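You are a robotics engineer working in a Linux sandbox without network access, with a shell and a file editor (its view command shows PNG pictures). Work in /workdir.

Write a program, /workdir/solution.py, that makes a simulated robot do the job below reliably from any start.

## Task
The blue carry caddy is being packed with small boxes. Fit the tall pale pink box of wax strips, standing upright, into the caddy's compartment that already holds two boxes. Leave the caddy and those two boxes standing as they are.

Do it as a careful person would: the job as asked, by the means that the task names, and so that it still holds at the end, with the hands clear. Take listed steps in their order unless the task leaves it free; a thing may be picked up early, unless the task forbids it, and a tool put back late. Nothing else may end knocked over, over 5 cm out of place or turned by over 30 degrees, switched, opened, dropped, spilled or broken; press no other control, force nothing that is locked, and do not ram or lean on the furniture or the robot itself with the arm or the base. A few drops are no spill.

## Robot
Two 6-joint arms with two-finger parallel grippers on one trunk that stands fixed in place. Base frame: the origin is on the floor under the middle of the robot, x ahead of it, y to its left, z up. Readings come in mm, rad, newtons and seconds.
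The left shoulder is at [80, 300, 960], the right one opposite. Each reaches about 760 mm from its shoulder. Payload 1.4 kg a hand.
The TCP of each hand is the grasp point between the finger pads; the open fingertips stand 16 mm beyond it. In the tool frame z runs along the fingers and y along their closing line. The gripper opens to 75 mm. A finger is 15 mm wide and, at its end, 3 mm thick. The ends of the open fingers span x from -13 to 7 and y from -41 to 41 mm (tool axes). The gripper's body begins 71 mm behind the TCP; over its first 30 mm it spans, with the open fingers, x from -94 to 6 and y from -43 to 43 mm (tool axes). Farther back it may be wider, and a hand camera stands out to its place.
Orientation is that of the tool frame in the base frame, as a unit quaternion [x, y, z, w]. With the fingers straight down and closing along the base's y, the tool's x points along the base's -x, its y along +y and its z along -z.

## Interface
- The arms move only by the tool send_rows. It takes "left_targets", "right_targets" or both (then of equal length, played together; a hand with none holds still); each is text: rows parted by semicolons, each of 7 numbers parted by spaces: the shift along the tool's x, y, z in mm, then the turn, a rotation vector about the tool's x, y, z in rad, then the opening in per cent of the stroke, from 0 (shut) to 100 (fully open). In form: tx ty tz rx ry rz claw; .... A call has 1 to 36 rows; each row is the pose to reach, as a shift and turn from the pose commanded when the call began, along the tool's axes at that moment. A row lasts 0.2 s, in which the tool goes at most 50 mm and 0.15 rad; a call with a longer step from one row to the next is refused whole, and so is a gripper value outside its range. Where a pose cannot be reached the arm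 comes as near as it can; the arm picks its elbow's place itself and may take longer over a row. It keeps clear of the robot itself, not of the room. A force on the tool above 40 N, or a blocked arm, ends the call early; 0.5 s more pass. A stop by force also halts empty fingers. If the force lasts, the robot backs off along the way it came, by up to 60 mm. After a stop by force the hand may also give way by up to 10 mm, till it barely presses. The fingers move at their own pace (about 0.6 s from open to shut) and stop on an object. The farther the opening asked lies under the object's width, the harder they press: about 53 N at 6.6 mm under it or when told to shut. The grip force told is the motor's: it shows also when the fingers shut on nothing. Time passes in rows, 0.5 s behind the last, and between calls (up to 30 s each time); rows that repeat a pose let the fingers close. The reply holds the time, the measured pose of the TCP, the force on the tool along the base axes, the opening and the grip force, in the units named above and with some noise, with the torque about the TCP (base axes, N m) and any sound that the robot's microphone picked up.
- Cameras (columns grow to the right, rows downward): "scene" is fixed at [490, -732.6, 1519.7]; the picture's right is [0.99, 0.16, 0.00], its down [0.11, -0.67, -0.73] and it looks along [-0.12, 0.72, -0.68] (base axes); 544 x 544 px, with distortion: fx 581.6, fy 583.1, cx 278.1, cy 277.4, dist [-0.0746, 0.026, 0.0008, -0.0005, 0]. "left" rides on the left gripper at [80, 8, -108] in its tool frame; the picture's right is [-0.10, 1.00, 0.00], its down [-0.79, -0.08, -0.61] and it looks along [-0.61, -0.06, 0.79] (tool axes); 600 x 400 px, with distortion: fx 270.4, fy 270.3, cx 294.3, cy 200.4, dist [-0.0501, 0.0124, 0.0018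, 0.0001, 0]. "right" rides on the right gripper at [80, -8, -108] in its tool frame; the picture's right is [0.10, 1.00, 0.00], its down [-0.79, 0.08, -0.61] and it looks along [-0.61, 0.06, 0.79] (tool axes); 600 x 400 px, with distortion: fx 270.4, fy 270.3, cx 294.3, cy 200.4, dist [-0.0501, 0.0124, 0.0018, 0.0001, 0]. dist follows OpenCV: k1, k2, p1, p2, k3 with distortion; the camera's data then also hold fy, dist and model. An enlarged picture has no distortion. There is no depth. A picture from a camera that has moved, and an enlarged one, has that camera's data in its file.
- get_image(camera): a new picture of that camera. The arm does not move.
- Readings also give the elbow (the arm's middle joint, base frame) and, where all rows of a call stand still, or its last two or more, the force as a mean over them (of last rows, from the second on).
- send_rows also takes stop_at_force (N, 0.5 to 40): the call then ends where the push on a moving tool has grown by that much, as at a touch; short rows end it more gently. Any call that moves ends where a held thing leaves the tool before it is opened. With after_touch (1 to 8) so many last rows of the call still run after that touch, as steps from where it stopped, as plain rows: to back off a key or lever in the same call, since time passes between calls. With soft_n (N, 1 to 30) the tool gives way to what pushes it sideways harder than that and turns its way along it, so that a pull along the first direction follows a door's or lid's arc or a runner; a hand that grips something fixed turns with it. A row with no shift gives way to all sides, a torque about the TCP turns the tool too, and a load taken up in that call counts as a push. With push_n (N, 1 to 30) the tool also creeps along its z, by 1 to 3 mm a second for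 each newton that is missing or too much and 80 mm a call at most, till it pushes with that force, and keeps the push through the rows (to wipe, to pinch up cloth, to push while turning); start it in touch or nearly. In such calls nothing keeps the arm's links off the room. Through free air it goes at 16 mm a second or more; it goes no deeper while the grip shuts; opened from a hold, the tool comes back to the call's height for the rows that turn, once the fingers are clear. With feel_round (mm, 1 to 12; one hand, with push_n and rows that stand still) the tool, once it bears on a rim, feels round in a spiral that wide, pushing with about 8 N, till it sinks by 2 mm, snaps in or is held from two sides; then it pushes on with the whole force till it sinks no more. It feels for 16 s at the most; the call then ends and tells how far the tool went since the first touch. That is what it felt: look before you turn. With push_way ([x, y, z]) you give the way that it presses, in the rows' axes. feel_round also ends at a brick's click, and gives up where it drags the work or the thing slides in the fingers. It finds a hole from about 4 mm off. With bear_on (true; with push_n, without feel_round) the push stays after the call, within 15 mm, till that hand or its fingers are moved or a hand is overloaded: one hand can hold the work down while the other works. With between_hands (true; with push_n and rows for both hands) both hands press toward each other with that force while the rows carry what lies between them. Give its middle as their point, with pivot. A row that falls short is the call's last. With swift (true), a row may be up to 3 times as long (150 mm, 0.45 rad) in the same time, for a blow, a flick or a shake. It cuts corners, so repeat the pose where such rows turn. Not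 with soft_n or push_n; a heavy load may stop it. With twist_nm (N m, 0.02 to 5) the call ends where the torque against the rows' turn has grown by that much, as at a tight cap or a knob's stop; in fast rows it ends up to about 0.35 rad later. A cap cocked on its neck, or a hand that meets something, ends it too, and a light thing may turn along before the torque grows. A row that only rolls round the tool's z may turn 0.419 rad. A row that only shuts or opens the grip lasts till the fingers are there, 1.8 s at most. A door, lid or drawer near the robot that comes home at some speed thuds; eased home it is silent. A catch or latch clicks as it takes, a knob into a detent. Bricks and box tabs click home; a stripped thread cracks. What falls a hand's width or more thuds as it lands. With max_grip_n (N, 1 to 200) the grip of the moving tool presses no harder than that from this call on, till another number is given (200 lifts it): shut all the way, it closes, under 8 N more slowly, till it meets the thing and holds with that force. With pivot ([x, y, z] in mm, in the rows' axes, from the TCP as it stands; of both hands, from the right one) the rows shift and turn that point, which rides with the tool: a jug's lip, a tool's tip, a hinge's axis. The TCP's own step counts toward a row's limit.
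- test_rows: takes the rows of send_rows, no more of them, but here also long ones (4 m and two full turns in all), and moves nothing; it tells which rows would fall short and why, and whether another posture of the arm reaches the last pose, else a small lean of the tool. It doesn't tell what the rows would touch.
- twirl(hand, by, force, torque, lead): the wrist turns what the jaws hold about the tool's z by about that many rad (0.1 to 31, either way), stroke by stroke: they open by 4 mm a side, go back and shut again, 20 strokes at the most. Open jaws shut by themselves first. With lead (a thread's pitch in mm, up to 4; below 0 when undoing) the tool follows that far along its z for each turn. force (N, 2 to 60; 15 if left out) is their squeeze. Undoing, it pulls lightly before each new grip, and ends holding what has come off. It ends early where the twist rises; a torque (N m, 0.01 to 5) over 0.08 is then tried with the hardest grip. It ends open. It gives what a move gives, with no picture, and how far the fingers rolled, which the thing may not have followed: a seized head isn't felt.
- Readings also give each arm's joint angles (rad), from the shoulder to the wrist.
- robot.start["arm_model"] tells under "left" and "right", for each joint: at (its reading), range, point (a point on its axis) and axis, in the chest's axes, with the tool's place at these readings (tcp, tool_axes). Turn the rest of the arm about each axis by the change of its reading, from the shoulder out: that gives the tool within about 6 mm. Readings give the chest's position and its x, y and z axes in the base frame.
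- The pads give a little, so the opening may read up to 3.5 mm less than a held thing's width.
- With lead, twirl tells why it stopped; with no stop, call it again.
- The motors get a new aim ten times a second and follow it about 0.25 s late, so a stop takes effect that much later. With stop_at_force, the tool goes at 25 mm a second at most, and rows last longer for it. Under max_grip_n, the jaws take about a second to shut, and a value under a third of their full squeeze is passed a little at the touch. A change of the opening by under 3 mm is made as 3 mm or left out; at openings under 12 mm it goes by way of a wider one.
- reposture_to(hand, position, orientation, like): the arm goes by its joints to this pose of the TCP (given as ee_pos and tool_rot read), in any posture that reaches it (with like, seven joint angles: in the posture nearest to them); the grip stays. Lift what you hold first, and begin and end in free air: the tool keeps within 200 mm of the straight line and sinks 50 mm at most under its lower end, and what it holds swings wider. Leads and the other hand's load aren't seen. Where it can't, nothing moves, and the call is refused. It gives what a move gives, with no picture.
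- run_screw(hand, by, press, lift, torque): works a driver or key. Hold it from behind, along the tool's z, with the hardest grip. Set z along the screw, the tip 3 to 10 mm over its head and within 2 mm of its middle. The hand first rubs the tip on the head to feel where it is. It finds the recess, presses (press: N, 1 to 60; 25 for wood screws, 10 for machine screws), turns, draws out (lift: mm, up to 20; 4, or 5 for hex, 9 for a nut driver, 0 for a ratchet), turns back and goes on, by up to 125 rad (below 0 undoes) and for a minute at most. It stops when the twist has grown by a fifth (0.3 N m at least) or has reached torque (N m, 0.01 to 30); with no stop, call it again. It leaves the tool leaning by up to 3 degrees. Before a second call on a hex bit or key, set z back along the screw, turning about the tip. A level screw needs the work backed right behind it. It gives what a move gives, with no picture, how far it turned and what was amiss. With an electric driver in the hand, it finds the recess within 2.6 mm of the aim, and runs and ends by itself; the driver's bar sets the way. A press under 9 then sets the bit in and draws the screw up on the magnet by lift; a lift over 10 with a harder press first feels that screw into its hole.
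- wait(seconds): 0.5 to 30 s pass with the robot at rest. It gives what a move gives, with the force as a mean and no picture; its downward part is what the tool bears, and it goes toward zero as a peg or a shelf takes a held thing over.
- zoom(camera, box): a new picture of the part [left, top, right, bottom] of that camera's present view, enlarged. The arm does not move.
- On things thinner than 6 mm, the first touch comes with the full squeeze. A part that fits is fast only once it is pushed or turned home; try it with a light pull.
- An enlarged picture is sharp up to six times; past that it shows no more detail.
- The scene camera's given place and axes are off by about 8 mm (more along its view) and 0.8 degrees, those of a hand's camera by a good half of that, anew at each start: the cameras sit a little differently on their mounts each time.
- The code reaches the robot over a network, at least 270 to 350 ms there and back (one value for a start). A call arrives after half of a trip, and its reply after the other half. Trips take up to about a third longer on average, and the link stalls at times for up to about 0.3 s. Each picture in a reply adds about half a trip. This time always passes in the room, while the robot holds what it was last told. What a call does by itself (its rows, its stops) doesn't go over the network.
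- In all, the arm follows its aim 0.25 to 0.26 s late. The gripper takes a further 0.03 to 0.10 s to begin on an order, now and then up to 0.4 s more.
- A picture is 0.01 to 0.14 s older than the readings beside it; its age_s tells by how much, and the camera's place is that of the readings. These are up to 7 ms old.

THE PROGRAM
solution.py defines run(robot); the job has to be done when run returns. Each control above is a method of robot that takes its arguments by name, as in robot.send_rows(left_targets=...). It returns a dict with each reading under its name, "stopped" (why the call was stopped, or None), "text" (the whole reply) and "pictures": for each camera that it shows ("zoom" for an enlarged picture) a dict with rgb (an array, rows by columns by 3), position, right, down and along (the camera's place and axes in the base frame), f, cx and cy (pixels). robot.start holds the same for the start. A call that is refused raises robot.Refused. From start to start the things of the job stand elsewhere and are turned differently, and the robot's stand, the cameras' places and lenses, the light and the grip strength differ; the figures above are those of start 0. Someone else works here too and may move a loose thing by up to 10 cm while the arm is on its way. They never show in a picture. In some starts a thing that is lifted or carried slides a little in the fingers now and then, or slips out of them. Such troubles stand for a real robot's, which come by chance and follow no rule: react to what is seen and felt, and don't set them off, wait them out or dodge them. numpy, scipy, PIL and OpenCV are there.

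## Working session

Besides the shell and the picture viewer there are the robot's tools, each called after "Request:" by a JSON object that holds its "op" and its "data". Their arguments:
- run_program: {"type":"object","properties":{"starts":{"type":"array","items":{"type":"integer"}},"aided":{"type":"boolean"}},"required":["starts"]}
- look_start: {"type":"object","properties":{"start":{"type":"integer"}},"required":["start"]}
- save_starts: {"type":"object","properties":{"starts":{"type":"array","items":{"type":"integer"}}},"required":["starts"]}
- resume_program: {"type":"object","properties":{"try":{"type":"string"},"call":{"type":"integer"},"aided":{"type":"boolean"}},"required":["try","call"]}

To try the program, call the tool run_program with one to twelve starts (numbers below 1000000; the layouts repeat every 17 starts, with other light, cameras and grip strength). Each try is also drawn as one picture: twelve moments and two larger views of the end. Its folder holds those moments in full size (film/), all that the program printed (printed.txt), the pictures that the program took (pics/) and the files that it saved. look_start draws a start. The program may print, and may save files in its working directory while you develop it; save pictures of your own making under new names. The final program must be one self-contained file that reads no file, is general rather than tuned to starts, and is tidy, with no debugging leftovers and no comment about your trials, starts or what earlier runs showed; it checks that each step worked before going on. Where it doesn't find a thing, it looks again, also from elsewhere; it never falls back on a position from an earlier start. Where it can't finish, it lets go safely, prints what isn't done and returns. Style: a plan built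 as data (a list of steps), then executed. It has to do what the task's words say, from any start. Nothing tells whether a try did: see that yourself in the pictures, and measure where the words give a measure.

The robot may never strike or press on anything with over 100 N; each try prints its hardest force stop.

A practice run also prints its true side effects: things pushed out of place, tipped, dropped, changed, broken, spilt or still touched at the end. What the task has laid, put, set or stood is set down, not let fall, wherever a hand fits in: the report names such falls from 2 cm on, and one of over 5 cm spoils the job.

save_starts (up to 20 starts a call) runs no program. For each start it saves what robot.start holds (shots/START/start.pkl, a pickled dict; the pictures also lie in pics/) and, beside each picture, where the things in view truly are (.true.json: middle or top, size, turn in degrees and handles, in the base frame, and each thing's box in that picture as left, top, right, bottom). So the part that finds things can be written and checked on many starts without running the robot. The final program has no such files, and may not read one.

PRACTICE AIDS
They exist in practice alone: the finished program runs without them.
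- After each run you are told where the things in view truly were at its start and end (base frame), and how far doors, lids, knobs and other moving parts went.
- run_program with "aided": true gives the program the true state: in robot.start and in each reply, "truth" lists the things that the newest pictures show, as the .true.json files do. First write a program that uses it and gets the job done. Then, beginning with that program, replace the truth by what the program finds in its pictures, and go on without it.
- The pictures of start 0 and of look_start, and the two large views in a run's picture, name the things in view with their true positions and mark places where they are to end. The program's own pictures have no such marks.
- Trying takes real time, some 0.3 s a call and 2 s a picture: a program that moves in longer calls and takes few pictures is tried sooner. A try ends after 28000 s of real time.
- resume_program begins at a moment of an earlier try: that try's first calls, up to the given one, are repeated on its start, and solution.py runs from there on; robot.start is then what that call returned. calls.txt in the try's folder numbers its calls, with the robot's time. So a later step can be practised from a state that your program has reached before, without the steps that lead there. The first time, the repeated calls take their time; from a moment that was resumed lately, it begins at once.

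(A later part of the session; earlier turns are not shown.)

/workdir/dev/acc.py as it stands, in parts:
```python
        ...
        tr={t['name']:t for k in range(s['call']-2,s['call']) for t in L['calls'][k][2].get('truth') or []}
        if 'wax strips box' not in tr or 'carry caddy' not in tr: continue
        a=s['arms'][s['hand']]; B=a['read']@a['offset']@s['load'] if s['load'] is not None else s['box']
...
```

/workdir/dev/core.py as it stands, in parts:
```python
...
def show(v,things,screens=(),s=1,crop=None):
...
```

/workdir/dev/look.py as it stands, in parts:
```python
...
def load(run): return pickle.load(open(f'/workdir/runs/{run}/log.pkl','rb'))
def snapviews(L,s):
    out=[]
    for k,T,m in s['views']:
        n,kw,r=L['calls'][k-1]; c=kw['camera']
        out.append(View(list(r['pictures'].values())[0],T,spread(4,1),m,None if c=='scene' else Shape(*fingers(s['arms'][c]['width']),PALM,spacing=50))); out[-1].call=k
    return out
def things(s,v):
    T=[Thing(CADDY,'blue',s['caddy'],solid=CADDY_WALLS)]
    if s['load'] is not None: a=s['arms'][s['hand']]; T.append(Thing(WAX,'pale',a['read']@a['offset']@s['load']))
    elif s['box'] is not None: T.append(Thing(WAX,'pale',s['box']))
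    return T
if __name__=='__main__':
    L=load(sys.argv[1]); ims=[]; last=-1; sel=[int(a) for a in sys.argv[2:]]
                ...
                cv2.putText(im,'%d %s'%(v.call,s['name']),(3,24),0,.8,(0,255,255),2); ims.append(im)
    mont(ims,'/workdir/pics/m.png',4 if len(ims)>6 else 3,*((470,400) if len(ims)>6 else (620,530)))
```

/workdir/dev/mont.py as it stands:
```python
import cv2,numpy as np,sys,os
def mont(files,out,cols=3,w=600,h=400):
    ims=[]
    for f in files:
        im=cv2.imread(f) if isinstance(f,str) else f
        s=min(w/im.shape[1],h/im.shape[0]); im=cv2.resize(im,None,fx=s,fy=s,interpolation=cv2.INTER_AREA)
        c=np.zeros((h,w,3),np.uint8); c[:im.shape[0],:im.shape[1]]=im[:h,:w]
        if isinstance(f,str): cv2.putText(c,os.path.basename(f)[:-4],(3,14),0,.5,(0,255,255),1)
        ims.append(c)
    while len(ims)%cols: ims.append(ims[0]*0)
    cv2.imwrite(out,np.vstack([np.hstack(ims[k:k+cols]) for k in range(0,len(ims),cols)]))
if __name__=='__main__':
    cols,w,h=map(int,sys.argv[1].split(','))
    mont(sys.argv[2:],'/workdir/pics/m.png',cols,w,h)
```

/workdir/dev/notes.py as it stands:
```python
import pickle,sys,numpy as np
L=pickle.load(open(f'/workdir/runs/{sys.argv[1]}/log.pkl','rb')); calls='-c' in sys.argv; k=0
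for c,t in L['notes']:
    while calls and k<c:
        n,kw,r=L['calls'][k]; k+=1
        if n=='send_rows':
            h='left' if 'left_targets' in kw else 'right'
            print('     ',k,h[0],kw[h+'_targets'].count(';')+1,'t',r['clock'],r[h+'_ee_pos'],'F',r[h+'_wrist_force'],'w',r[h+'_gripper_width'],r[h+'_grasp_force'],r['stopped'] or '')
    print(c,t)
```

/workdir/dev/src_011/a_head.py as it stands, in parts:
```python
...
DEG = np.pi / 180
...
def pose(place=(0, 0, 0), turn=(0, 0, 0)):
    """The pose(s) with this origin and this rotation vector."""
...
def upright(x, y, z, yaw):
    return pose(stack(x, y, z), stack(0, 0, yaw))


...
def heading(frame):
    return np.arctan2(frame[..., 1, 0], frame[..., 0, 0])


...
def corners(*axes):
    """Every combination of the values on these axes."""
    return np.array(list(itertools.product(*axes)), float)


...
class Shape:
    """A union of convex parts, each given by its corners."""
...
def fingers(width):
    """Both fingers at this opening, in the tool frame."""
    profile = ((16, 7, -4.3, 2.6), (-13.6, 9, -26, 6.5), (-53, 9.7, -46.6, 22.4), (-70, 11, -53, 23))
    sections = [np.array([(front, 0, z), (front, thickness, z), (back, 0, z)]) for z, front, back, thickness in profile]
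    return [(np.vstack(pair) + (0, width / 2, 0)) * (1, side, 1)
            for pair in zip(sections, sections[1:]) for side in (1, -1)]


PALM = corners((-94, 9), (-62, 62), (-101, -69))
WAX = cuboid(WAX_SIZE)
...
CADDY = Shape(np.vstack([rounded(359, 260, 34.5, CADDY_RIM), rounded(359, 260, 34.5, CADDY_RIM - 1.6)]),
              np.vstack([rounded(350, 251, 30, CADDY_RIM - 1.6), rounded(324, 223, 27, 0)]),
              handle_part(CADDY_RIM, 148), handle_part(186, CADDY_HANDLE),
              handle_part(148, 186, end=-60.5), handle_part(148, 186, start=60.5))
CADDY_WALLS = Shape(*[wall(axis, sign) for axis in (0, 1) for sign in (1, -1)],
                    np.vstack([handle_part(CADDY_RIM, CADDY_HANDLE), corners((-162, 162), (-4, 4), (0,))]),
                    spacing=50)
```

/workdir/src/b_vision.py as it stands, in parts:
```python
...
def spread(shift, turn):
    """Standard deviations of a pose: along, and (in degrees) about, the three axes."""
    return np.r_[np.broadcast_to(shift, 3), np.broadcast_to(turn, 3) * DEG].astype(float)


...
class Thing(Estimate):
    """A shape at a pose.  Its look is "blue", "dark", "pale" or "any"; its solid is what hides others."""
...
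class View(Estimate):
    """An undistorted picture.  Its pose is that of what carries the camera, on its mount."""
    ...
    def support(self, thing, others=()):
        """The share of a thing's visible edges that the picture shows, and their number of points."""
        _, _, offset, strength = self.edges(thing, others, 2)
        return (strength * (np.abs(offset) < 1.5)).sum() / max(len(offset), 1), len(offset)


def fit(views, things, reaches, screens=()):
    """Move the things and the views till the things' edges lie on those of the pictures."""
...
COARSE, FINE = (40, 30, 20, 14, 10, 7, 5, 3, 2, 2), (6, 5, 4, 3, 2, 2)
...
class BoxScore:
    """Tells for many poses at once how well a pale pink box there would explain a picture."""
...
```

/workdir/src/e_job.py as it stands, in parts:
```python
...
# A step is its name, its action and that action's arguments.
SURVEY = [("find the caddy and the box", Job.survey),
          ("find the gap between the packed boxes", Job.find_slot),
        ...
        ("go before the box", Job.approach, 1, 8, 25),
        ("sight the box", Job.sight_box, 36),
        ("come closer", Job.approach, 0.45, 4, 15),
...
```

```bash
cd /workdir/dev; cat core.py | head -30; cat > t13.py <<'E'
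# first sighting of the standing box: variants, with the expected box truly in place or displaced
from look import *
import glob
def cases():
    for d in sorted(glob.glob('/workdir/runs/01[012]_*')):
        L=load(d.split('/')[-1]); S=L['snaps']; scene=None
        for i,s in enumerate(S):
            for k,T,m in s['views']:
                if L['calls'][k-1][1]['camera']=='scene' and s['name'].startswith('find the caddy'): scene=(L['calls'][k-1][2]['pictures']['scene'],T)
            if s['name']=='sight the box' and s['views'] and scene:
                p=S[i-1]; k=s['views'][0][0]; a=p['arms'][s['hand']]; pic=L['calls'][k-1][2]['pictures'][s['hand']]
                tr={t['name']:t for kk in range(0,k) for t in L['calls'][kk][2].get('truth') or []}
                yield d.split('/')[-1]+':%d'%k,pic,a,p['caddy'],p['box'],scene,tr
def sight(pic,a,caddy,box,scene,variant,doubt=36):
    view=View(pic,a['read']@a['offset'],spread(7,2.5),a['mount'],Shape(*fingers(a['width']),PALM,spacing=50))
    sc=View(scene[0],scene[1],spread(1.5,.15)); hand=Thing(view.hand,'dark',view.pose)
    C=Thing(CADDY,'blue',caddy,spread((3,3,0),(0,0,.5)),CADDY_WALLS); B=Thing(WAX,'pale',box,spread((doubt,doubt,0),(0,0,doubt/3)))
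    fit([view],[C],COARSE,[B]); judge=BoxScore(view)
    steps=np.linspace(-doubt,doubt,13); g=corners(steps,steps,steps[::2]/2,steps[::2]*.7*DEG)
    tries=B.pose@upright(*g.T); sco=judge(tries)
    if 's' in variant: sco=sco+BoxScore(sc)(B.pose@upright(*(g*(1,1,0,1)).T))
    if 'p' in variant: sco=sco-0.002*np.linalg.norm(g/(1,1,1,DEG),axis=1)
    best=tries[np.argmax(sco)]
    lower=pose((0,0,B.pose[2,3]-best[2,3])); B.pose,view.pose=lower@best,lower@view.pose
    fit([view,sc],[B,C],(8,*FINE),[hand])
    return B,C,judge(B.pose[None])[0],view.support(B)[0],sc.support(B,[C,hand])
if __name__=='__main__':
  rng=np.random.default_rng(0); mode=sys.argv[1]
  for name,pic,a,caddy,box,scene,tr in cases():
    t=tr['wax strips box']; out=[]
    if mode!='0':
        an=rng.uniform(0,7); box=pose((float(mode)*np.cos(an),float(mode)*np.sin(an),0))@box
    for v in sys.argv[2:]:
        B,C,j,s,ss=sight(pic,a,caddy,box,scene,v)
        e=(B.pose[:2,3]-C.pose[:2,3])-(np.array(t['centre'][:2])-tr['carry caddy']['centre'][:2]); dy=(heading(B.pose)/DEG-t['yaw']+90)%180-90
        out.append('%s %3.0f y%3.0f j%.2f s%.2f sc%.2f/%3d |'%(v,np.linalg.norm(e),dy,j,s,*ss))
    print(name[1:].replace('_start',' '),*out)
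E
python t13.py 0 - s p sp
```

```text
import glob,pickle,sys,types
sys.path.insert(0,'/workdir/dev')
def source(): return ''.join(open(f).read() for f in sorted(glob.glob('/workdir/src/[a-y]_*.py')))
exec(compile(source(),'core','exec'))
from mont import mont
from lib import truth
def cam_pose(p):
    T=np.eye(4); T[:3,:3]=Rotation.from_matrix(np.c_[p['right'],p['down'],p['along']]).as_matrix(); T[:3,3]=p['position']; return T
def read_pose(r,h): return pose(r[h+'_ee_pos'],Rotation.from_quat(r[h+'_tool_rot']).as_rotvec())
def mkview(e):
    p=e['pic']; h=e['cam']
    if h=='scene': return View(p,cam_pose(p),spread(6,.6))
    T=read_pose(e['read'],h)
    return View(p,T,spread(7,2.5),inverse(T)@cam_pose(p),Shape(*fingers(e['read'][h+'_gripper_width']),PALM,spacing=50))
def show(v,things,screens=(),s=1,crop=None):
    im=cv2.resize((255*(v.rgb[...,::-1]/255)**.75).astype(np.uint8),None,fx=s,fy=s,interpolation=cv2.INTER_CUBIC)
    for t in things:
        P,g,o,st=v.edges(t,[x for x in (*things,*screens) if x is not t],2)
        for q,a,b in zip(v.project(P)[0],o,st):
            cv2.circle(im,tuple(np.round((q+.5)*s-.5).astype(int)),1 if s>1 else 0,(0,255,0) if b>.4 and abs(a)<1.5 else (0,0,255),-1)
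    if crop is not None:
        c=(v.project(crop[0][None])[0][0]*s).astype(int); w,h=crop[1:]; a=np.clip(c-[w//2,h//2],0,np.maximum(0,np.array(im.shape[1::-1])-[w,h])); im=im[a[1]:a[1]+h,a[0]:a[0]+w]
    return np.ascontiguousarray(im)
def tpose(t): return upright(*t['centre'],t['yaw']*DEG)
np.set_printoptions(suppress=True,linewidth=200,precision=2)
10 34:16 -  31 y -0 j0.18 s0.62 sc0.41/234 | s   1 y -0 j0.28 s0.91 sc0.49/234 | p   1 y -0 j0.28 s0.92 sc0.49/234 | sp   1 y -0 j0.28 s0.91 sc0.49/234 |
10 34:28 -   2 y  2 j0.26 s0.77 sc0.62/223 | s   2 y  2 j0.26 s0.77 sc0.62/223 | p   2 y  2 j0.26 s0.77 sc0.62/223 | sp   2 y  2 j0.26 s0.77 sc0.62/223 |
10 34:40 -  14 y  4 j0.27 s0.61 sc0.42/234 | s   2 y -0 j0.28 s0.90 sc0.55/228 | p   2 y -0 j0.28 s0.90 sc0.55/228 | sp   2 y -0 j0.28 s0.90 sc0.55/228 |
10 35:16 -   1 y  1 j0.33 s0.91 sc0.87/184 | s   1 y  1 j0.33 s0.91 sc0.87/184 | p   1 y  1 j0.33 s0.91 sc0.87/184 | sp   1 y  1 j0.33 s0.91 sc0.87/184 |
10 35:18 -   0 y  1 j0.30 s0.76 sc0.91/152 | s   0 y  1 j0.39 s0.83 sc0.90/152 | p   0 y  1 j0.39 s0.83 sc0.90/152 | sp   0 y  1 j0.39 s0.83 sc0.90/152 |
10 35:20 -   1 y  1 j0.40 s0.93 sc0.93/111 | s   1 y  1 j0.31 s0.86 sc0.92/110 | p   1 y  1 j0.40 s0.93 sc0.93/111 | sp   1 y  1 j0.40 s0.93 sc0.92/111 |
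10 36:16 -  14 y -1 j0.47 s0.88 sc0.42/226 | s  14 y -1 j0.47 s0.88 sc0.42/226 | p   2 y  1 j0.45 s0.84 sc0.50/220 | sp   2 y  1 j0.45 s0.85 sc0.49/219 |
10 36:18 -   1 y  0 j0.41 s0.98 sc0.55/177 | s   1 y  0 j0.41 s0.98 sc0.55/177 | p   1 y  0 j0.41 s0.98 sc0.55/177 | sp   1 y  0 j0.41 s0.98 sc0.55/177 |
10 36:20 -   3 y  0 j0.42 s0.99 sc0.58/139 | s   3 y  0 j0.42 s0.99 sc0.57/139 | p   3 y  0 j0.42 s0.99 sc0.58/139 | sp   3 y  0 j0.42 s0.99 sc0.57/139 |
10 36:46 -  16 y -2 j0.45 s0.86 sc0.40/223 | s   2 y  0 j0.45 s0.84 sc0.53/225 | p   2 y  0 j0.45 s0.85 sc0.52/225 | sp   2 y  0 j0.45 s0.84 sc0.53/225 |
10 36:48 -   2 y -0 j0.39 s0.97 sc0.60/178 | s   1 y -0 j0.39 s0.97 sc0.60/178 | p   2 y -0 j0.39 s0.97 sc0.60/178 | sp   1 y -0 j0.39 s0.97 sc0.60/178 |
10 36:51 -   5 y  3 j0.45 s0.90 sc0.63/140 | s   5 y  3 j0.45 s0.90 sc0.63/140 | p   5 y  3 j0.45 s0.90 sc0.63/140 | sp   5 y  3 j0.45 s0.90 sc0.63/140 |
10 37:18 -  11 y  2 j0.50 s0.66 sc0.59/234 | s   3 y -1 j0.48 s0.90 sc0.95/234 | p   3 y -1 j0.48 s0.90 sc0.95/234 | sp   3 y -1 j0.48 s0.90 sc0.95/234 |
10 37:20 -   4 y -8 j0.49 s0.95 sc0.77/234 | s   4 y -2 j0.48 s0.97 sc0.94/234 | p   4 y -2 j0.48 s0.97 sc0.94/234 | sp   4 y -2 j0.48 s0.97 sc0.94/234 |
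10 37:22 -   3 y -2 j0.44 s0.92 sc0.94/187 | s   3 y -2 j0.42 s0.87 sc0.93/187 | p   3 y -2 j0.44 s0.92 sc0.94/187 | sp   3 y -2 j0.44 s0.93 sc0.94/187 |
10 37:43 -  27 y  2 j0.31 s0.59 sc0.49/234 | s   2 y  1 j0.30 s0.87 sc0.94/234 | p   2 y  1 j0.30 s0.88 sc0.94/234 | sp   2 y  1 j0.30 s0.87 sc0.94/234 |
10 37:45 -  23 y -4 j0.34 s0.97 sc0.49/197 | s   2 y  2 j0.34 s0.87 sc0.95/172 | p  23 y -4 j0.34 s0.97 sc0.49/197 | sp   2 y  2 j0.34 s0.87 sc0.95/172 |
10 37:48 -  18 y  1 j0.40 s0.87 sc0.66/ 96 | s   2 y -1 j0.32 s0.93 sc0.94/ 98 | p  18 y  0 j0.45 s0.98 sc0.65/ 95 | sp   2 y -1 j0.45 s0.98 sc0.94/ 98 |
10 38:18 -  33 y  0 j0.22 s0.66 sc0.45/234 | s   3 y  1 j0.27 s0.91 sc0.86/234 | p  23 y -0 j0.24 s0.66 sc0.51/234 | sp   3 y  1 j0.27 s0.91 sc0.86/234 |
10 38:20 -   3 y  1 j0.29 s0.78 sc0.87/220 | s   3 y  1 j0.29 s0.80 sc0.87/220 | p   3 y  1 j0.29 s0.80 sc0.87/220 | sp   3 y  1 j0.29 s0.80 sc0.87/220 |
10 38:22 -   3 y  1 j0.27 s0.84 sc0.85/200 | s   3 y  0 j0.30 s0.98 sc0.85/200 | p   3 y  1 j0.27 s0.84 sc0.85/200 | sp   3 y  0 j0.30 s0.98 sc0.84/200 |
10 39:18 -   9 y -1 j0.35 s0.96 sc0.53/234 | s   1 y  0 j0.35 s0.97 sc0.88/234 | p   1 y  0 j0.35 s0.97 sc0.88/234 | sp   1 y  0 j0.35 s0.97 sc0.88/234 |
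10 39:21 -   1 y  0 j0.44 s0.98 sc0.86/167 | s   1 y  0 j0.44 s0.98 sc0.87/167 | p   1 y  0 j0.44 s0.98 sc0.86/167 | sp   1 y  0 j0.44 s0.98 sc0.87/167 |
10 39:24 -   1 y  1 j0.42 s0.93 sc0.82/119 | s   1 y  1 j0.42 s0.93 sc0.81/119 | p   1 y  1 j0.42 s0.93 sc0.82/119 | sp   1 y  1 j0.42 s0.93 sc0.81/119 |
10 39:46 -  27 y  1 j0.21 s0.65 sc0.45/234 | s   0 y -0 j0.27 s0.78 sc0.93/234 | p   0 y -0 j0.27 s0.79 sc0.94/234 | sp   0 y -0 j0.27 s0.78 sc0.93/234 |
10 39:48 -   0 y -1 j0.31 s0.77 sc0.93/181 | s   0 y -1 j0.31 s0.77 sc0.93/181 | p   0 y -1 j0.32 s0.97 sc0.92/184 | sp   0 y -1 j0.32 s0.97 sc0.92/184 |
10 39:50 -   0 y -1 j0.33 s0.86 sc0.92/132 | s   0 y -1 j0.33 s0.86 sc0.92/132 | p   0 y -1 j0.33 s0.86 sc0.92/132 | sp   0 y -1 j0.33 s0.86 sc0.92/132 |
10 40:16 -  17 y -1 j0.44 s0.91 sc0.53/234 | s   3 y  2 j0.43 s0.96 sc0.94/234 | p  17 y -1 j0.45 s0.93 sc0.54/234 | sp   3 y  2 j0.43 s0.96 sc0.94/234 |
10 40:19 -   3 y  2 j0.46 s0.96 sc0.94/234 | s   3 y  2 j0.46 s0.96 sc0.94/234 | p   3 y  2 j0.47 s0.96 sc0.94/234 | sp   3 y  2 j0.46 s0.96 sc0.94/234 |
10 40:22 -   3 y  1 j0.38 s0.75 sc0.95/198 | s   3 y  1 j0.36 s0.88 sc0.95/197 | p   3 y  1 j0.38 s0.75 sc0.95/198 | sp   3 y  1 j0.36 s0.88 sc0.95/197 |
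10 41:16 -  34 y -1 j0.21 s0.49 sc0.31/234 | s   2 y  0 j0.25 s0.84 sc0.80/234 | p   2 y  0 j0.25 s0.84 sc0.80/234 | sp   2 y  0 j0.25 s0.84 sc0.80/234 |
10 41:19 -  36 y 12 j0.26 s0.60 sc0.25/234 | s   2 y  1 j0.31 s0.97 sc0.81/223 | p   2 y  1 j0.31 s0.97 sc0.81/223 | sp   2 y  1 j0.31 s0.97 sc0.81/223 |
10 41:21 -   2 y  0 j0.40 s0.82 sc0.81/205 | s   2 y  0 j0.40 s0.82 sc0.81/205 | p   2 y  1 j0.35 s0.96 sc0.80/205 | sp   2 y  1 j0.35 s0.96 sc0.80/205 |
10 42:16 -   1 y  0 j0.45 s0.94 sc0.72/234 | s   1 y  0 j0.45 s0.94 sc0.72/234 | p   1 y  0 j0.45 s0.94 sc0.72/234 | sp   1 y  0 j0.45 s0.94 sc0.72/234 |
10 42:19 -  15 y -3 j0.44 s0.98 sc0.46/182 | s   1 y -0 j0.44 s0.96 sc0.64/170 | p  15 y -3 j0.44 s0.98 sc0.46/182 | sp   1 y -0 j0.44 s0.96 sc0.65/170 |
10 42:22 -   7 y  9 j0.39 s0.83 sc0.46/126 | s   7 y  9 j0.39 s0.83 sc0.46/126 | p   7 y  9 j0.39 s0.83 sc0.46/126 | sp   7 y  9 j0.39 s0.83 sc0.46/126 |
10 43:18 -  12 y -1 j0.40 s0.97 sc0.49/234 | s   3 y  1 j0.39 s0.92 sc0.94/234 | p   3 y  1 j0.39 s0.92 sc0.94/234 | sp   3 y  1 j0.39 s0.92 sc0.94/234 |
10 43:20 -   3 y -1 j0.28 s0.75 sc0.94/172 | s   3 y  1 j0.32 s0.91 sc0.94/174 | p   3 y  1 j0.32 s0.91 sc0.94/174 | sp   3 y  1 j0.32 s0.91 sc0.94/174 |
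10 43:22 -   2 y  0 j0.29 s0.78 sc0.93/124 | s   3 y  0 j0.35 s0.92 sc0.93/124 | p   2 y  0 j0.29 s0.78 sc0.93/124 | sp   3 y  0 j0.35 s0.92 sc0.93/124 |
10 43:49 -  32 y -4 j0.39 s0.94 sc0.41/234 | s   2 y  1 j0.39 s0.97 sc0.93/234 | p   9 y -1 j0.39 s0.97 sc0.54/234 | sp   2 y  1 j0.39 s0.97 sc0.93/234 |
10 43:51 -   3 y  1 j0.32 s0.90 sc0.94/177 | s   3 y  1 j0.32 s0.90 sc0.94/177 | p   3 y  1 j0.32 s0.90 sc0.94/177 | sp   3 y  1 j0.32 s0.90 sc0.94/177 |
10 43:53 -   2 y  0 j0.34 s0.83 sc0.91/123 | s   2 y  0 j0.34 s0.83 sc0.91/123 | p   2 y  1 j0.34 s0.97 sc0.92/123 | sp   2 y  1 j0.34 s0.97 sc0.92/123 |
10 44:18 -  11 y  1 j0.43 s0.85 sc0.41/209 | s   2 y  0 j0.44 s0.99 sc0.92/203 | p   2 y  0 j0.44 s0.99 sc0.92/203 | sp   2 y  0 j0.44 s0.99 sc0.92/203 |
10 44:20 -   2 y  0 j0.45 s0.97 sc0.94/158 | s   2 y  0 j0.45 s0.99 sc0.93/158 | p   2 y  0 j0.45 s0.99 sc0.93/158 | sp   2 y  0 j0.45 s0.99 sc0.93/158 |
10 44:22 -   3 y -1 j0.44 s0.99 sc0.97/115 | s   3 y -1 j0.43 s0.94 sc0.97/115 | p   3 y -1 j0.44 s0.99 sc0.97/115 | sp   3 y -1 j0.43 s0.94 sc0.97/115 |
10 44:42 -   3 y  1 j0.43 s0.92 sc0.90/131 | s   3 y  1 j0.47 s0.95 sc0.92/131 | p   3 y  1 j0.43 s0.92 sc0.90/131 | sp   3 y  1 j0.47 s0.95 sc0.92/131 |
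10 44:44 -   3 y  0 j0.44 s0.89 sc0.96/118 | s   3 y  0 j0.44 s0.89 sc0.95/118 | p   3 y  0 j0.44 s0.89 sc0.95/118 | sp   3 y  0 j0.44 s0.89 sc0.95/118 |
10 44:46 -   9 y-15 j0.41 s0.96 sc0.47/121 | s   4 y -1 j0.37 s0.72 sc0.96/ 90 | p   9 y-15 j0.41 s0.96 sc0.47/121 | sp   4 y -1 j0.37 s0.72 sc0.96/ 90 |
10 44:67 -   3 y  2 j0.48 s0.97 sc0.93/129 | s   3 y  2 j0.48 s0.97 sc0.92/129 | p   3 y  2 j0.48 s0.97 sc0.93/129 | sp   3 y  2 j0.48 s0.97 sc0.92/129 |
10 44:69 -   9 y-12 j0.40 s0.88 sc0.55/127 | s   3 y  1 j0.44 s0.88 sc0.93/117 | p   3 y  1 j0.44 s0.88 sc0.94/117 | sp   3 y  1 j0.44 s0.88 sc0.93/117 |
10 44:71 -   3 y  0 j0.39 s0.86 sc0.95/ 91 | s   3 y  0 j0.39 s0.86 sc0.95/ 91 | p   3 y  0 j0.39 s0.86 sc0.95/ 91 | sp   3 y  0 j0.39 s0.86 sc0.95/ 91 |
10 45:18 -   3 y -2 j0.51 s0.88 sc0.49/162 | s   3 y -2 j0.51 s0.88 sc0.50/162 | p   3 y -2 j0.51 s0.88 sc0.49/162 | sp   3 y -2 j0.51 s0.88 sc0.50/162 |
10 45:20 -   2 y  3 j0.49 s0.88 sc0.75/100 | s   2 y  3 j0.49 s0.88 sc0.75/100 | p   2 y  3 j0.49 s0.88 sc0.75/100 | sp   2 y  3 j0.49 s0.88 sc0.75/100 |
10 45:22 -   7 y  3 j0.50 s0.87 sc0.52/ 71 | s   2 y  3 j0.50 s0.88 sc0.71/ 71 | p   7 y  3 j0.50 s0.87 sc0.52/ 71 | sp   2 y  3 j0.50 s0.88 sc0.71/ 71 |
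10 45:43 -  16 y -1 j0.34 s0.94 sc0.39/234 | s   3 y  2 j0.34 s0.96 sc0.48/234 | p   9 y  0 j0.34 s0.94 sc0.43/234 | sp   3 y  2 j0.34 s0.96 sc0.48/234 |
10 45:45 -   4 y  2 j0.31 s0.81 sc0.56/177 | s   4 y  2 j0.31 s0.81 sc0.56/177 | p   3 y  1 j0.33 s0.97 sc0.57/180 | sp   4 y  2 j0.31 s0.81 sc0.56/177 |
10 45:47 -  17 y  1 j0.33 s0.96 sc0.32/ 99 | s   5 y  3 j0.34 s0.97 sc0.69/109 | p  17 y  1 j0.33 s0.96 sc0.32/ 99 | sp   5 y  3 j0.34 s0.97 sc0.69/109 |
11 34:16 -  31 y  2 j0.22 s0.61 sc0.34/234 | s   2 y  2 j0.18 s0.78 sc0.46/229 | p  14 y 10 j0.12 s0.60 sc0.45/211 | sp   2 y  2 j0.18 s0.79 sc0.47/229 |
11 34:28 -  25 y  4 j0.21 s0.59 sc0.42/234 | s   2 y  2 j0.20 s0.74 sc0.57/227 | p   2 y  2 j0.20 s0.73 sc0.57/227 | sp   2 y  2 j0.20 s0.73 sc0.57/227 |
11 34:40 -  37 y  4 j0.14 s0.47 sc0.42/234 | s   2 y  2 j0.19 s0.72 sc0.56/221 | p   2 y  2 j0.19 s0.72 sc0.56/221 | sp   2 y  2 j0.19 s0.72 sc0.56/221 |
11 34:52 -  36 y  2 j0.16 s0.49 sc0.41/234 | s   2 y  3 j0.16 s0.71 sc0.52/219 | p  11 y 10 j0.11 s0.49 sc0.48/211 | sp   2 y  3 j0.16 s0.71 sc0.52/219 |
11 44:18 -   2 y  1 j0.48 s0.87 sc0.90/133 | s   2 y  1 j0.48 s0.92 sc0.90/133 | p   2 y  1 j0.48 s0.87 sc0.90/133 | sp   2 y  1 j0.48 s0.92 sc0.90/133 |
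11 44:44 -   4 y  0 j0.37 s0.98 sc0.92/139 | s   4 y  0 j0.37 s0.98 sc0.92/139 | p   4 y  0 j0.37 s0.98 sc0.92/139 | sp   4 y  0 j0.37 s0.98 sc0.92/139 |
11 46:18 -   3 y -1 j0.29 s0.74 sc0.91/234 | s   3 y -1 j0.29 s0.75 sc0.91/234 | p   3 y -1 j0.29 s0.75 sc0.91/234 | sp   3 y -1 j0.29 s0.75 sc0.91/234 |
11 46:33 -  25 y  2 j0.10 s0.49 sc0.55/234 | s   3 y -1 j0.22 s0.81 sc0.92/234 | p  22 y  5 j0.19 s0.62 sc0.54/234 | sp   3 y -1 j0.22 s0.80 sc0.92/234 |
11 47:16 -  28 y  3 j0.21 s0.58 sc0.46/234 | s   4 y  2 j0.30 s0.96 sc0.90/181 | p   4 y  2 j0.30 s0.97 sc0.90/181 | sp   4 y  2 j0.30 s0.95 sc0.90/181 |
11 48:18 -  12 y  1 j0.39 s0.73 sc0.57/234 | s   2 y  1 j0.37 s0.96 sc0.85/234 | p   2 y  1 j0.37 s0.96 sc0.85/234 | sp   2 y  1 j0.37 s0.96 sc0.85/234 |
11 49:16 -   3 y  0 j0.33 s0.90 sc0.94/226 | s   3 y  0 j0.33 s0.89 sc0.94/226 | p   3 y  0 j0.33 s0.90 sc0.94/226 | sp   3 y  0 j0.33 s0.89 sc0.94/226 |
11 50:18 -   2 y -1 j0.33 s0.90 sc0.93/234 | s   2 y -1 j0.33 s0.90 sc0.93/234 | p   2 y -1 j0.33 s0.90 sc0.93/234 | sp   2 y -1 j0.33 s0.90 sc0.93/234 |
11 50:48 -   4 y  0 j0.33 s0.90 sc0.94/234 | s   4 y  0 j0.33 s0.90 sc0.94/234 | p   4 y  0 j0.33 s0.90 sc0.94/234 | sp   4 y  0 j0.33 s0.90 sc0.94/234 |
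11 50:68 -   4 y  1 j0.34 s0.93 sc0.79/234 | s   4 y  1 j0.34 s0.93 sc0.79/234 | p   4 y  1 j0.34 s0.93 sc0.79/234 | sp   4 y  1 j0.34 s0.93 sc0.79/234 |
11 50:101 -   4 y  1 j0.34 s0.93 sc0.84/234 | s   5 y  1 j0.34 s0.93 sc0.84/234 | p   4 y  1 j0.34 s0.93 sc0.84/234 | sp   5 y  1 j0.34 s0.93 sc0.84/234 |
11 51:16 -  24 y  7 j0.21 s0.41 sc0.43/234 | s   3 y  2 j0.18 s0.73 sc0.96/234 | p   2 y  5 j0.25 s0.66 sc0.92/234 | sp   3 y  2 j0.18 s0.73 sc0.96/234 |
11 52:16 -   0 y  1 j0.38 s0.91 sc0.92/234 | s   0 y  1 j0.38 s0.91 sc0.92/234 | p   0 y  1 j0.38 s0.91 sc0.92/234 | sp   0 y  1 j0.38 s0.91 sc0.92/234 |
11 53:16 -  25 y -3 j0.47 s0.86 sc0.45/207 | s   1 y  1 j0.46 s0.77 sc0.93/214 | p  15 y -1 j0.47 s0.86 sc0.58/210 | sp   1 y  1 j0.46 s0.77 sc0.93/214 |
11 54:18 -   3 y -0 j0.53 s0.96 sc0.92/234 | s   3 y -0 j0.53 s0.96 sc0.92/234 | p   3 y -0 j0.53 s0.96 sc0.92/234 | sp   3 y -0 j0.53 s0.96 sc0.92/234 |
11 54:44 -   4 y  1 j0.30 s0.83 sc0.89/100 | s   4 y  1 j0.30 s0.83 sc0.89/100 | p   4 y  1 j0.30 s0.83 sc0.89/100 | sp   4 y  1 j0.30 s0.83 sc0.89/100 |
11 56:18 -   1 y  1 j0.42 s0.93 sc0.90/234 | s   1 y  1 j0.42 s0.93 sc0.90/234 | p   1 y  1 j0.42 s0.93 sc0.90/234 | sp   1 y  1 j0.42 s0.93 sc0.90/234 |
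11 56:45 -  31 y  1 j0.18 s0.76 sc0.47/234 | s   1 y -0 j0.26 s0.90 sc0.92/234 | p   1 y -0 j0.26 s0.90 sc0.92/234 | sp   1 y -0 j0.26 s0.90 sc0.92/234 |
```

```bash
cd /workdir/dev; (python t13.py 22 sp > /tmp/a22.txt &  python t13.py 50 sp > /tmp/a50.txt; wait); python t13.py 90 sp > /tmp/a90.txt; python - <<'E'
import re,numpy as np
for m in (22,50,90):
    rows=[(l.split()[:2],[float(x) for x in re.findall(r'-?\d+\.?\d*',l.split('sp')[1])]) for l in open(f'/tmp/a{m}.txt')]
    A=np.array([r[1] for r in rows]); good=A[:,0]<8; acc=(A[:,2]>=.1)&(A[:,3]>=.55)
    print(m,'n',len(A),'good',good.sum(),'good rejected',(good&~acc).sum(),'bad accepted',(~good&acc).sum())
    print('  bad accepted:',' '.join('(%d y%d j%.2f s%.2f sc%.2f)'%tuple(a[:5]) for a in A[~good&acc]))
E
```

```text
22 n 79 good 77 good rejected 0 bad accepted 1
  bad accepted: (9 y0 j0.34 s0.94 sc0.44)
50 n 79 good 50 good rejected 4 bad accepted 10
  bad accepted: (15 y-18 j0.17 s0.59 sc0.41) (22 y-3 j0.45 s0.87 sc0.39) (8 y-20 j0.18 s0.62 sc0.61) (20 y-1 j0.35 s0.97 sc0.36) (22 y-13 j0.25 s0.63 sc0.40) (14 y19 j0.14 s0.57 sc0.52) (8 y-13 j0.38 s0.94 sc0.50) (17 y1 j0.33 s0.96 sc0.32) (12 y2 j0.46 s0.86 sc0.74) (38 y1 j0.17 s0.74 sc0.43)core:440: RuntimeWarning: invalid value encountered in divide
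Traceback (most recent call last):
  File "<stdin>", line 4, in <module>
ValueError: setting an array element with a sequence. The requested array has an inhomogeneous shape after 1 dimensions. The detected shape was (79,) + inhomogeneous part.
```

```bash
cd /workdir/dev; python notes.py 012_start50 -c | sed -n '/^31 scene/,$p' | cut -c1-170; for s in 44 46; do python notes.py 012_start$s | grep -E 'bring|down' | tr '\n' ';'; echo; done; python - <<'E'
from look import *
ims=[]
for run,calls in (('012_start50',(33,34,39,40,43,44)),):
    L=load(run)
    for s in L['snaps']:
        if s['caddy'] is None: continue
        for v in snapviews(L,s):
            if v.call in calls:
                T=things(s,v)
                if v.hand: im=show(v,T,s=1.5); im=np.ascontiguousarray(im[::-1,::-1][:,100:800])
                else: im=show(v,T,s=3,crop=(T[1].pose[:3,3],620,530))
                cv2.putText(im,'%s %d %s'%(run,v.call,s['name']),(3,24),0,.8,(0,255,255),2); ims.append(im)
mont(ims[::2]+ims[1::2],'/workdir/pics/m.png',3,620,530)
E
```

```text
31 scene (0.92 123) (0.97 290) [-0.   0.2 -0.1 -0.   0.   0. ]
31 load (0.95 57) [ 2.7  0.  -1.2  0.   0.4  0. ] [-1.6   0.   29.42] [ 0.2  0.2  0.3 -0.4  2.  -0. ] 0.27
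31 caddy (0.72 219) [-1.5  0.4  0.   0.  -0.   0. ] [ 0.5 -1.3 -0.8 -0.  -0.3 -1. ]
31 -- check the grip cpu 8.7
31 bring 0 1.00 1.00
      32 l 12 t 57.4 [452.9, 170.5, 1095.8] F [-1.5, 0.8, -3.7] w 24.4 12.1 
32 -- lift the box cpu 8.7
34 scene (0.94 179) (0.97 290) [ 0.6  0.  -0.2  0.   0.  -0. ]
34 load (0.97 72) [ 14.    0.   18.8   0.  -11.    0. ] [ 1.04  0.   52.41] [ 1.7 -1.  -0.3  1.1  1.4  0.9] -10.78
34 caddy (0.89 195) [ 1.2  0.3  0.  -0.  -0.  -0. ] [-3.2 -0.2  0.4 -0.  -1.5  1. ]
34 -- keep hold of the box cpu 9.2
34 bring -4 -2.99 0.66
      35 l 16 t 62.9 [361.6, -94.9, 1128.6] F [-2.1, 5.1, -4.7] w 24.4 12.2 
35 -- carry it before the caddy cpu 9.2
37 scene (0.33 53) (0.91 243) [-0.4 -0.   1.   0.   0.   0. ]
37 load (0.89 62) [-3.8  0.  -6.2  0.   2.2  0. ] [ 0.98  0.   45.4 ] [-2.8  0.1 -0.7 -0.3 -5.3 -0. ] -8.62
37 caddy (0.88 156) [-0.5  0.  -0.  -0.   0.  -0.3] [ 4.6  0.1 -7.9  0.6 -0.7 -1. ]
37 -- sight the caddy cpu 9.6
37 bring -9 -2.99 0.28
      38 l 4 t 65.9 [397.2, -113.2, 1125.1] F [0.9, -2.5, 1.7] w 24.4 12.1 
38 -- carry it over the gap cpu 9.6
40 scene (0.76 65) (0.95 255) [ 0.6 -0.1  0.5  0.1 -0.  -0. ]
40 load (0.81 69) [9.7 0.  3.4 0.  1.4 0. ] [ 3.88  0.   54.92] [ 2.4  0.6 -2.7 -0.2 -0.   0.5] -7.24
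40 caddy (0.90 134) [ 1.1  0.8 -0.  -0.  -0.   0.3] [-1.7 -0.8 -0.3 -0.1 -0.2 -0.1]
40 -- sight the gap cpu 10.1
40 bring -9 -2.99 0.22
      41 l 3 t 68.7 [405.1, -113.4, 1129.6] F [-3.8, 4.8, -4.3] w 24.4 12.0 
41 -- centre it over the gap cpu 10.1
41 bring 0 1.00 1.00
      42 l 10 t 71.6 [427.7, -117.7, 1054.5] F [-2.5, 3.7, -2.2] w 24.4 11.9 
42 -- lower it halfway cpu 10.1
44 scene (0.61 9) (0.83 288) [-0.4 -0.   1.1  0.1 -0.   0. ]
44 load (0.89 61) [-3.1  0.   2.9  0.   0.6  0. ] [-0.89  0.   54.58] [-0.6 -0.1  0.7  0.3  0.1 -0.3] -6.68
44 caddy (0.91 137) [-0.8 -0.2 -0.  -0.   0.   0. ] [ 2.1  0.4 -0.1  0.4  0.4  0. ]
44 -- sight it in the gap cpu 10.5
44 bring 0 1.00 1.00
      45 l 7 t 75.2 [420.0, -117.7, 985.3] F [3.9, -4.8, 0.8] w 24.4 12.0 
      46 l 3 t 76.6 [416.5, -117.3, 997.8] F [3.7, -4.3, 0.4] w 24.4 12.7 
46 -- lower the box cpu 10.6
      47 l 6 t 78.7 [416.2, -118.0, 983.4] F [3.9, -4.3, 2.0] w 24.4 12.7 
      48 l 6 t 80.7 [418.5, -119.9, 981.8] F [3.4, -4.8, 3.7] w 24.4 11.6 
48 down [ 2.4 -3.2 -1.8 -1.2 -0.9 -0.1]
48 -- set it down cpu 10.6
      49 l 2 t 82.3 [418.5, -119.9, 981.8] F [2.3, -3.8, 1.9] w 64.5 0.1 
49 -- let go cpu 10.6
      50 l 10 t 85.2 [338.5, -91.5, 1055.1] F [1.3, 0.0, -1.7] w 64.5 0.1 
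      51 l 15 t 89.0 [274.9, 230.4, 1098.3] F [-0.6, -1.7, -3.3] w 64.5 0.1 
51 -- withdraw cpu 10.6
      52 l 8 t 91.5 [273.5, 383.4, 1096.4] F [-0.1, -1.5, 0.7] w 64.5 0.2 
      53 r 7 t 93.7 [267.9, -230.8, 1089.5] F [-0.6, -0.7, -2.6] w 8.6 0.0 
      54 r 6 t 95.7 [326.4, -120.5, 1090.3] F [-2.6, -2.4, -3.4] w 8.6 0.0 
      56 r 6 t 98.2 [272.2, -227.1, 1089.2] F [1.5, 1.7, 0.8] w 8.6 0.1 
56 inspect 0.71 145 [ 2.1 -0.6  1.2  0.  -0.2  1. ]
56 -- check the result cpu 10.7
28 bring 0 1.00 1.00;31 bring 0 1.00 1.00;34 bring 0 1.00 1.00;37 down [ 6.  -1.8 -1.4  0.2 -2.1 -0.2];37 -- set it down cpu 11.0;62 bring 0 1.00 1.00;65 bring 0 1.00 1.00;68 bring -1 0.87 0.91;71 bring -1 0.76 0.89;71 bring 0 1.00 1.00;74 bring 0 1.00 1.00;77 down [ 3.6 -3.4 -0.8 -1.3 -1.  -0.2];77 -- set it down cpu 20.8;
28 bring 0 1.00 1.00;33 bring 0 1.00 1.00;36 bring 0 1.00 1.00;39 bring 0 1.00 1.00;44 down [ 7.6 -4.7 -7.5 -1.4 -2.7 -0. ];44 -- set it down cpu 10.1;67 bring 0 1.00 1.00;70 bring 0 1.00 1.00;73 bring -4 -2.99 0.66;76 bring -4 -2.99 0.66;76 bring 0 1.00 1.00;79 bring 0 1.00 1.00;82 down [ 7.4 -6.  -2.9 -1.5 -1.2  0.4];82 -- set it down cpu 19.2;
```

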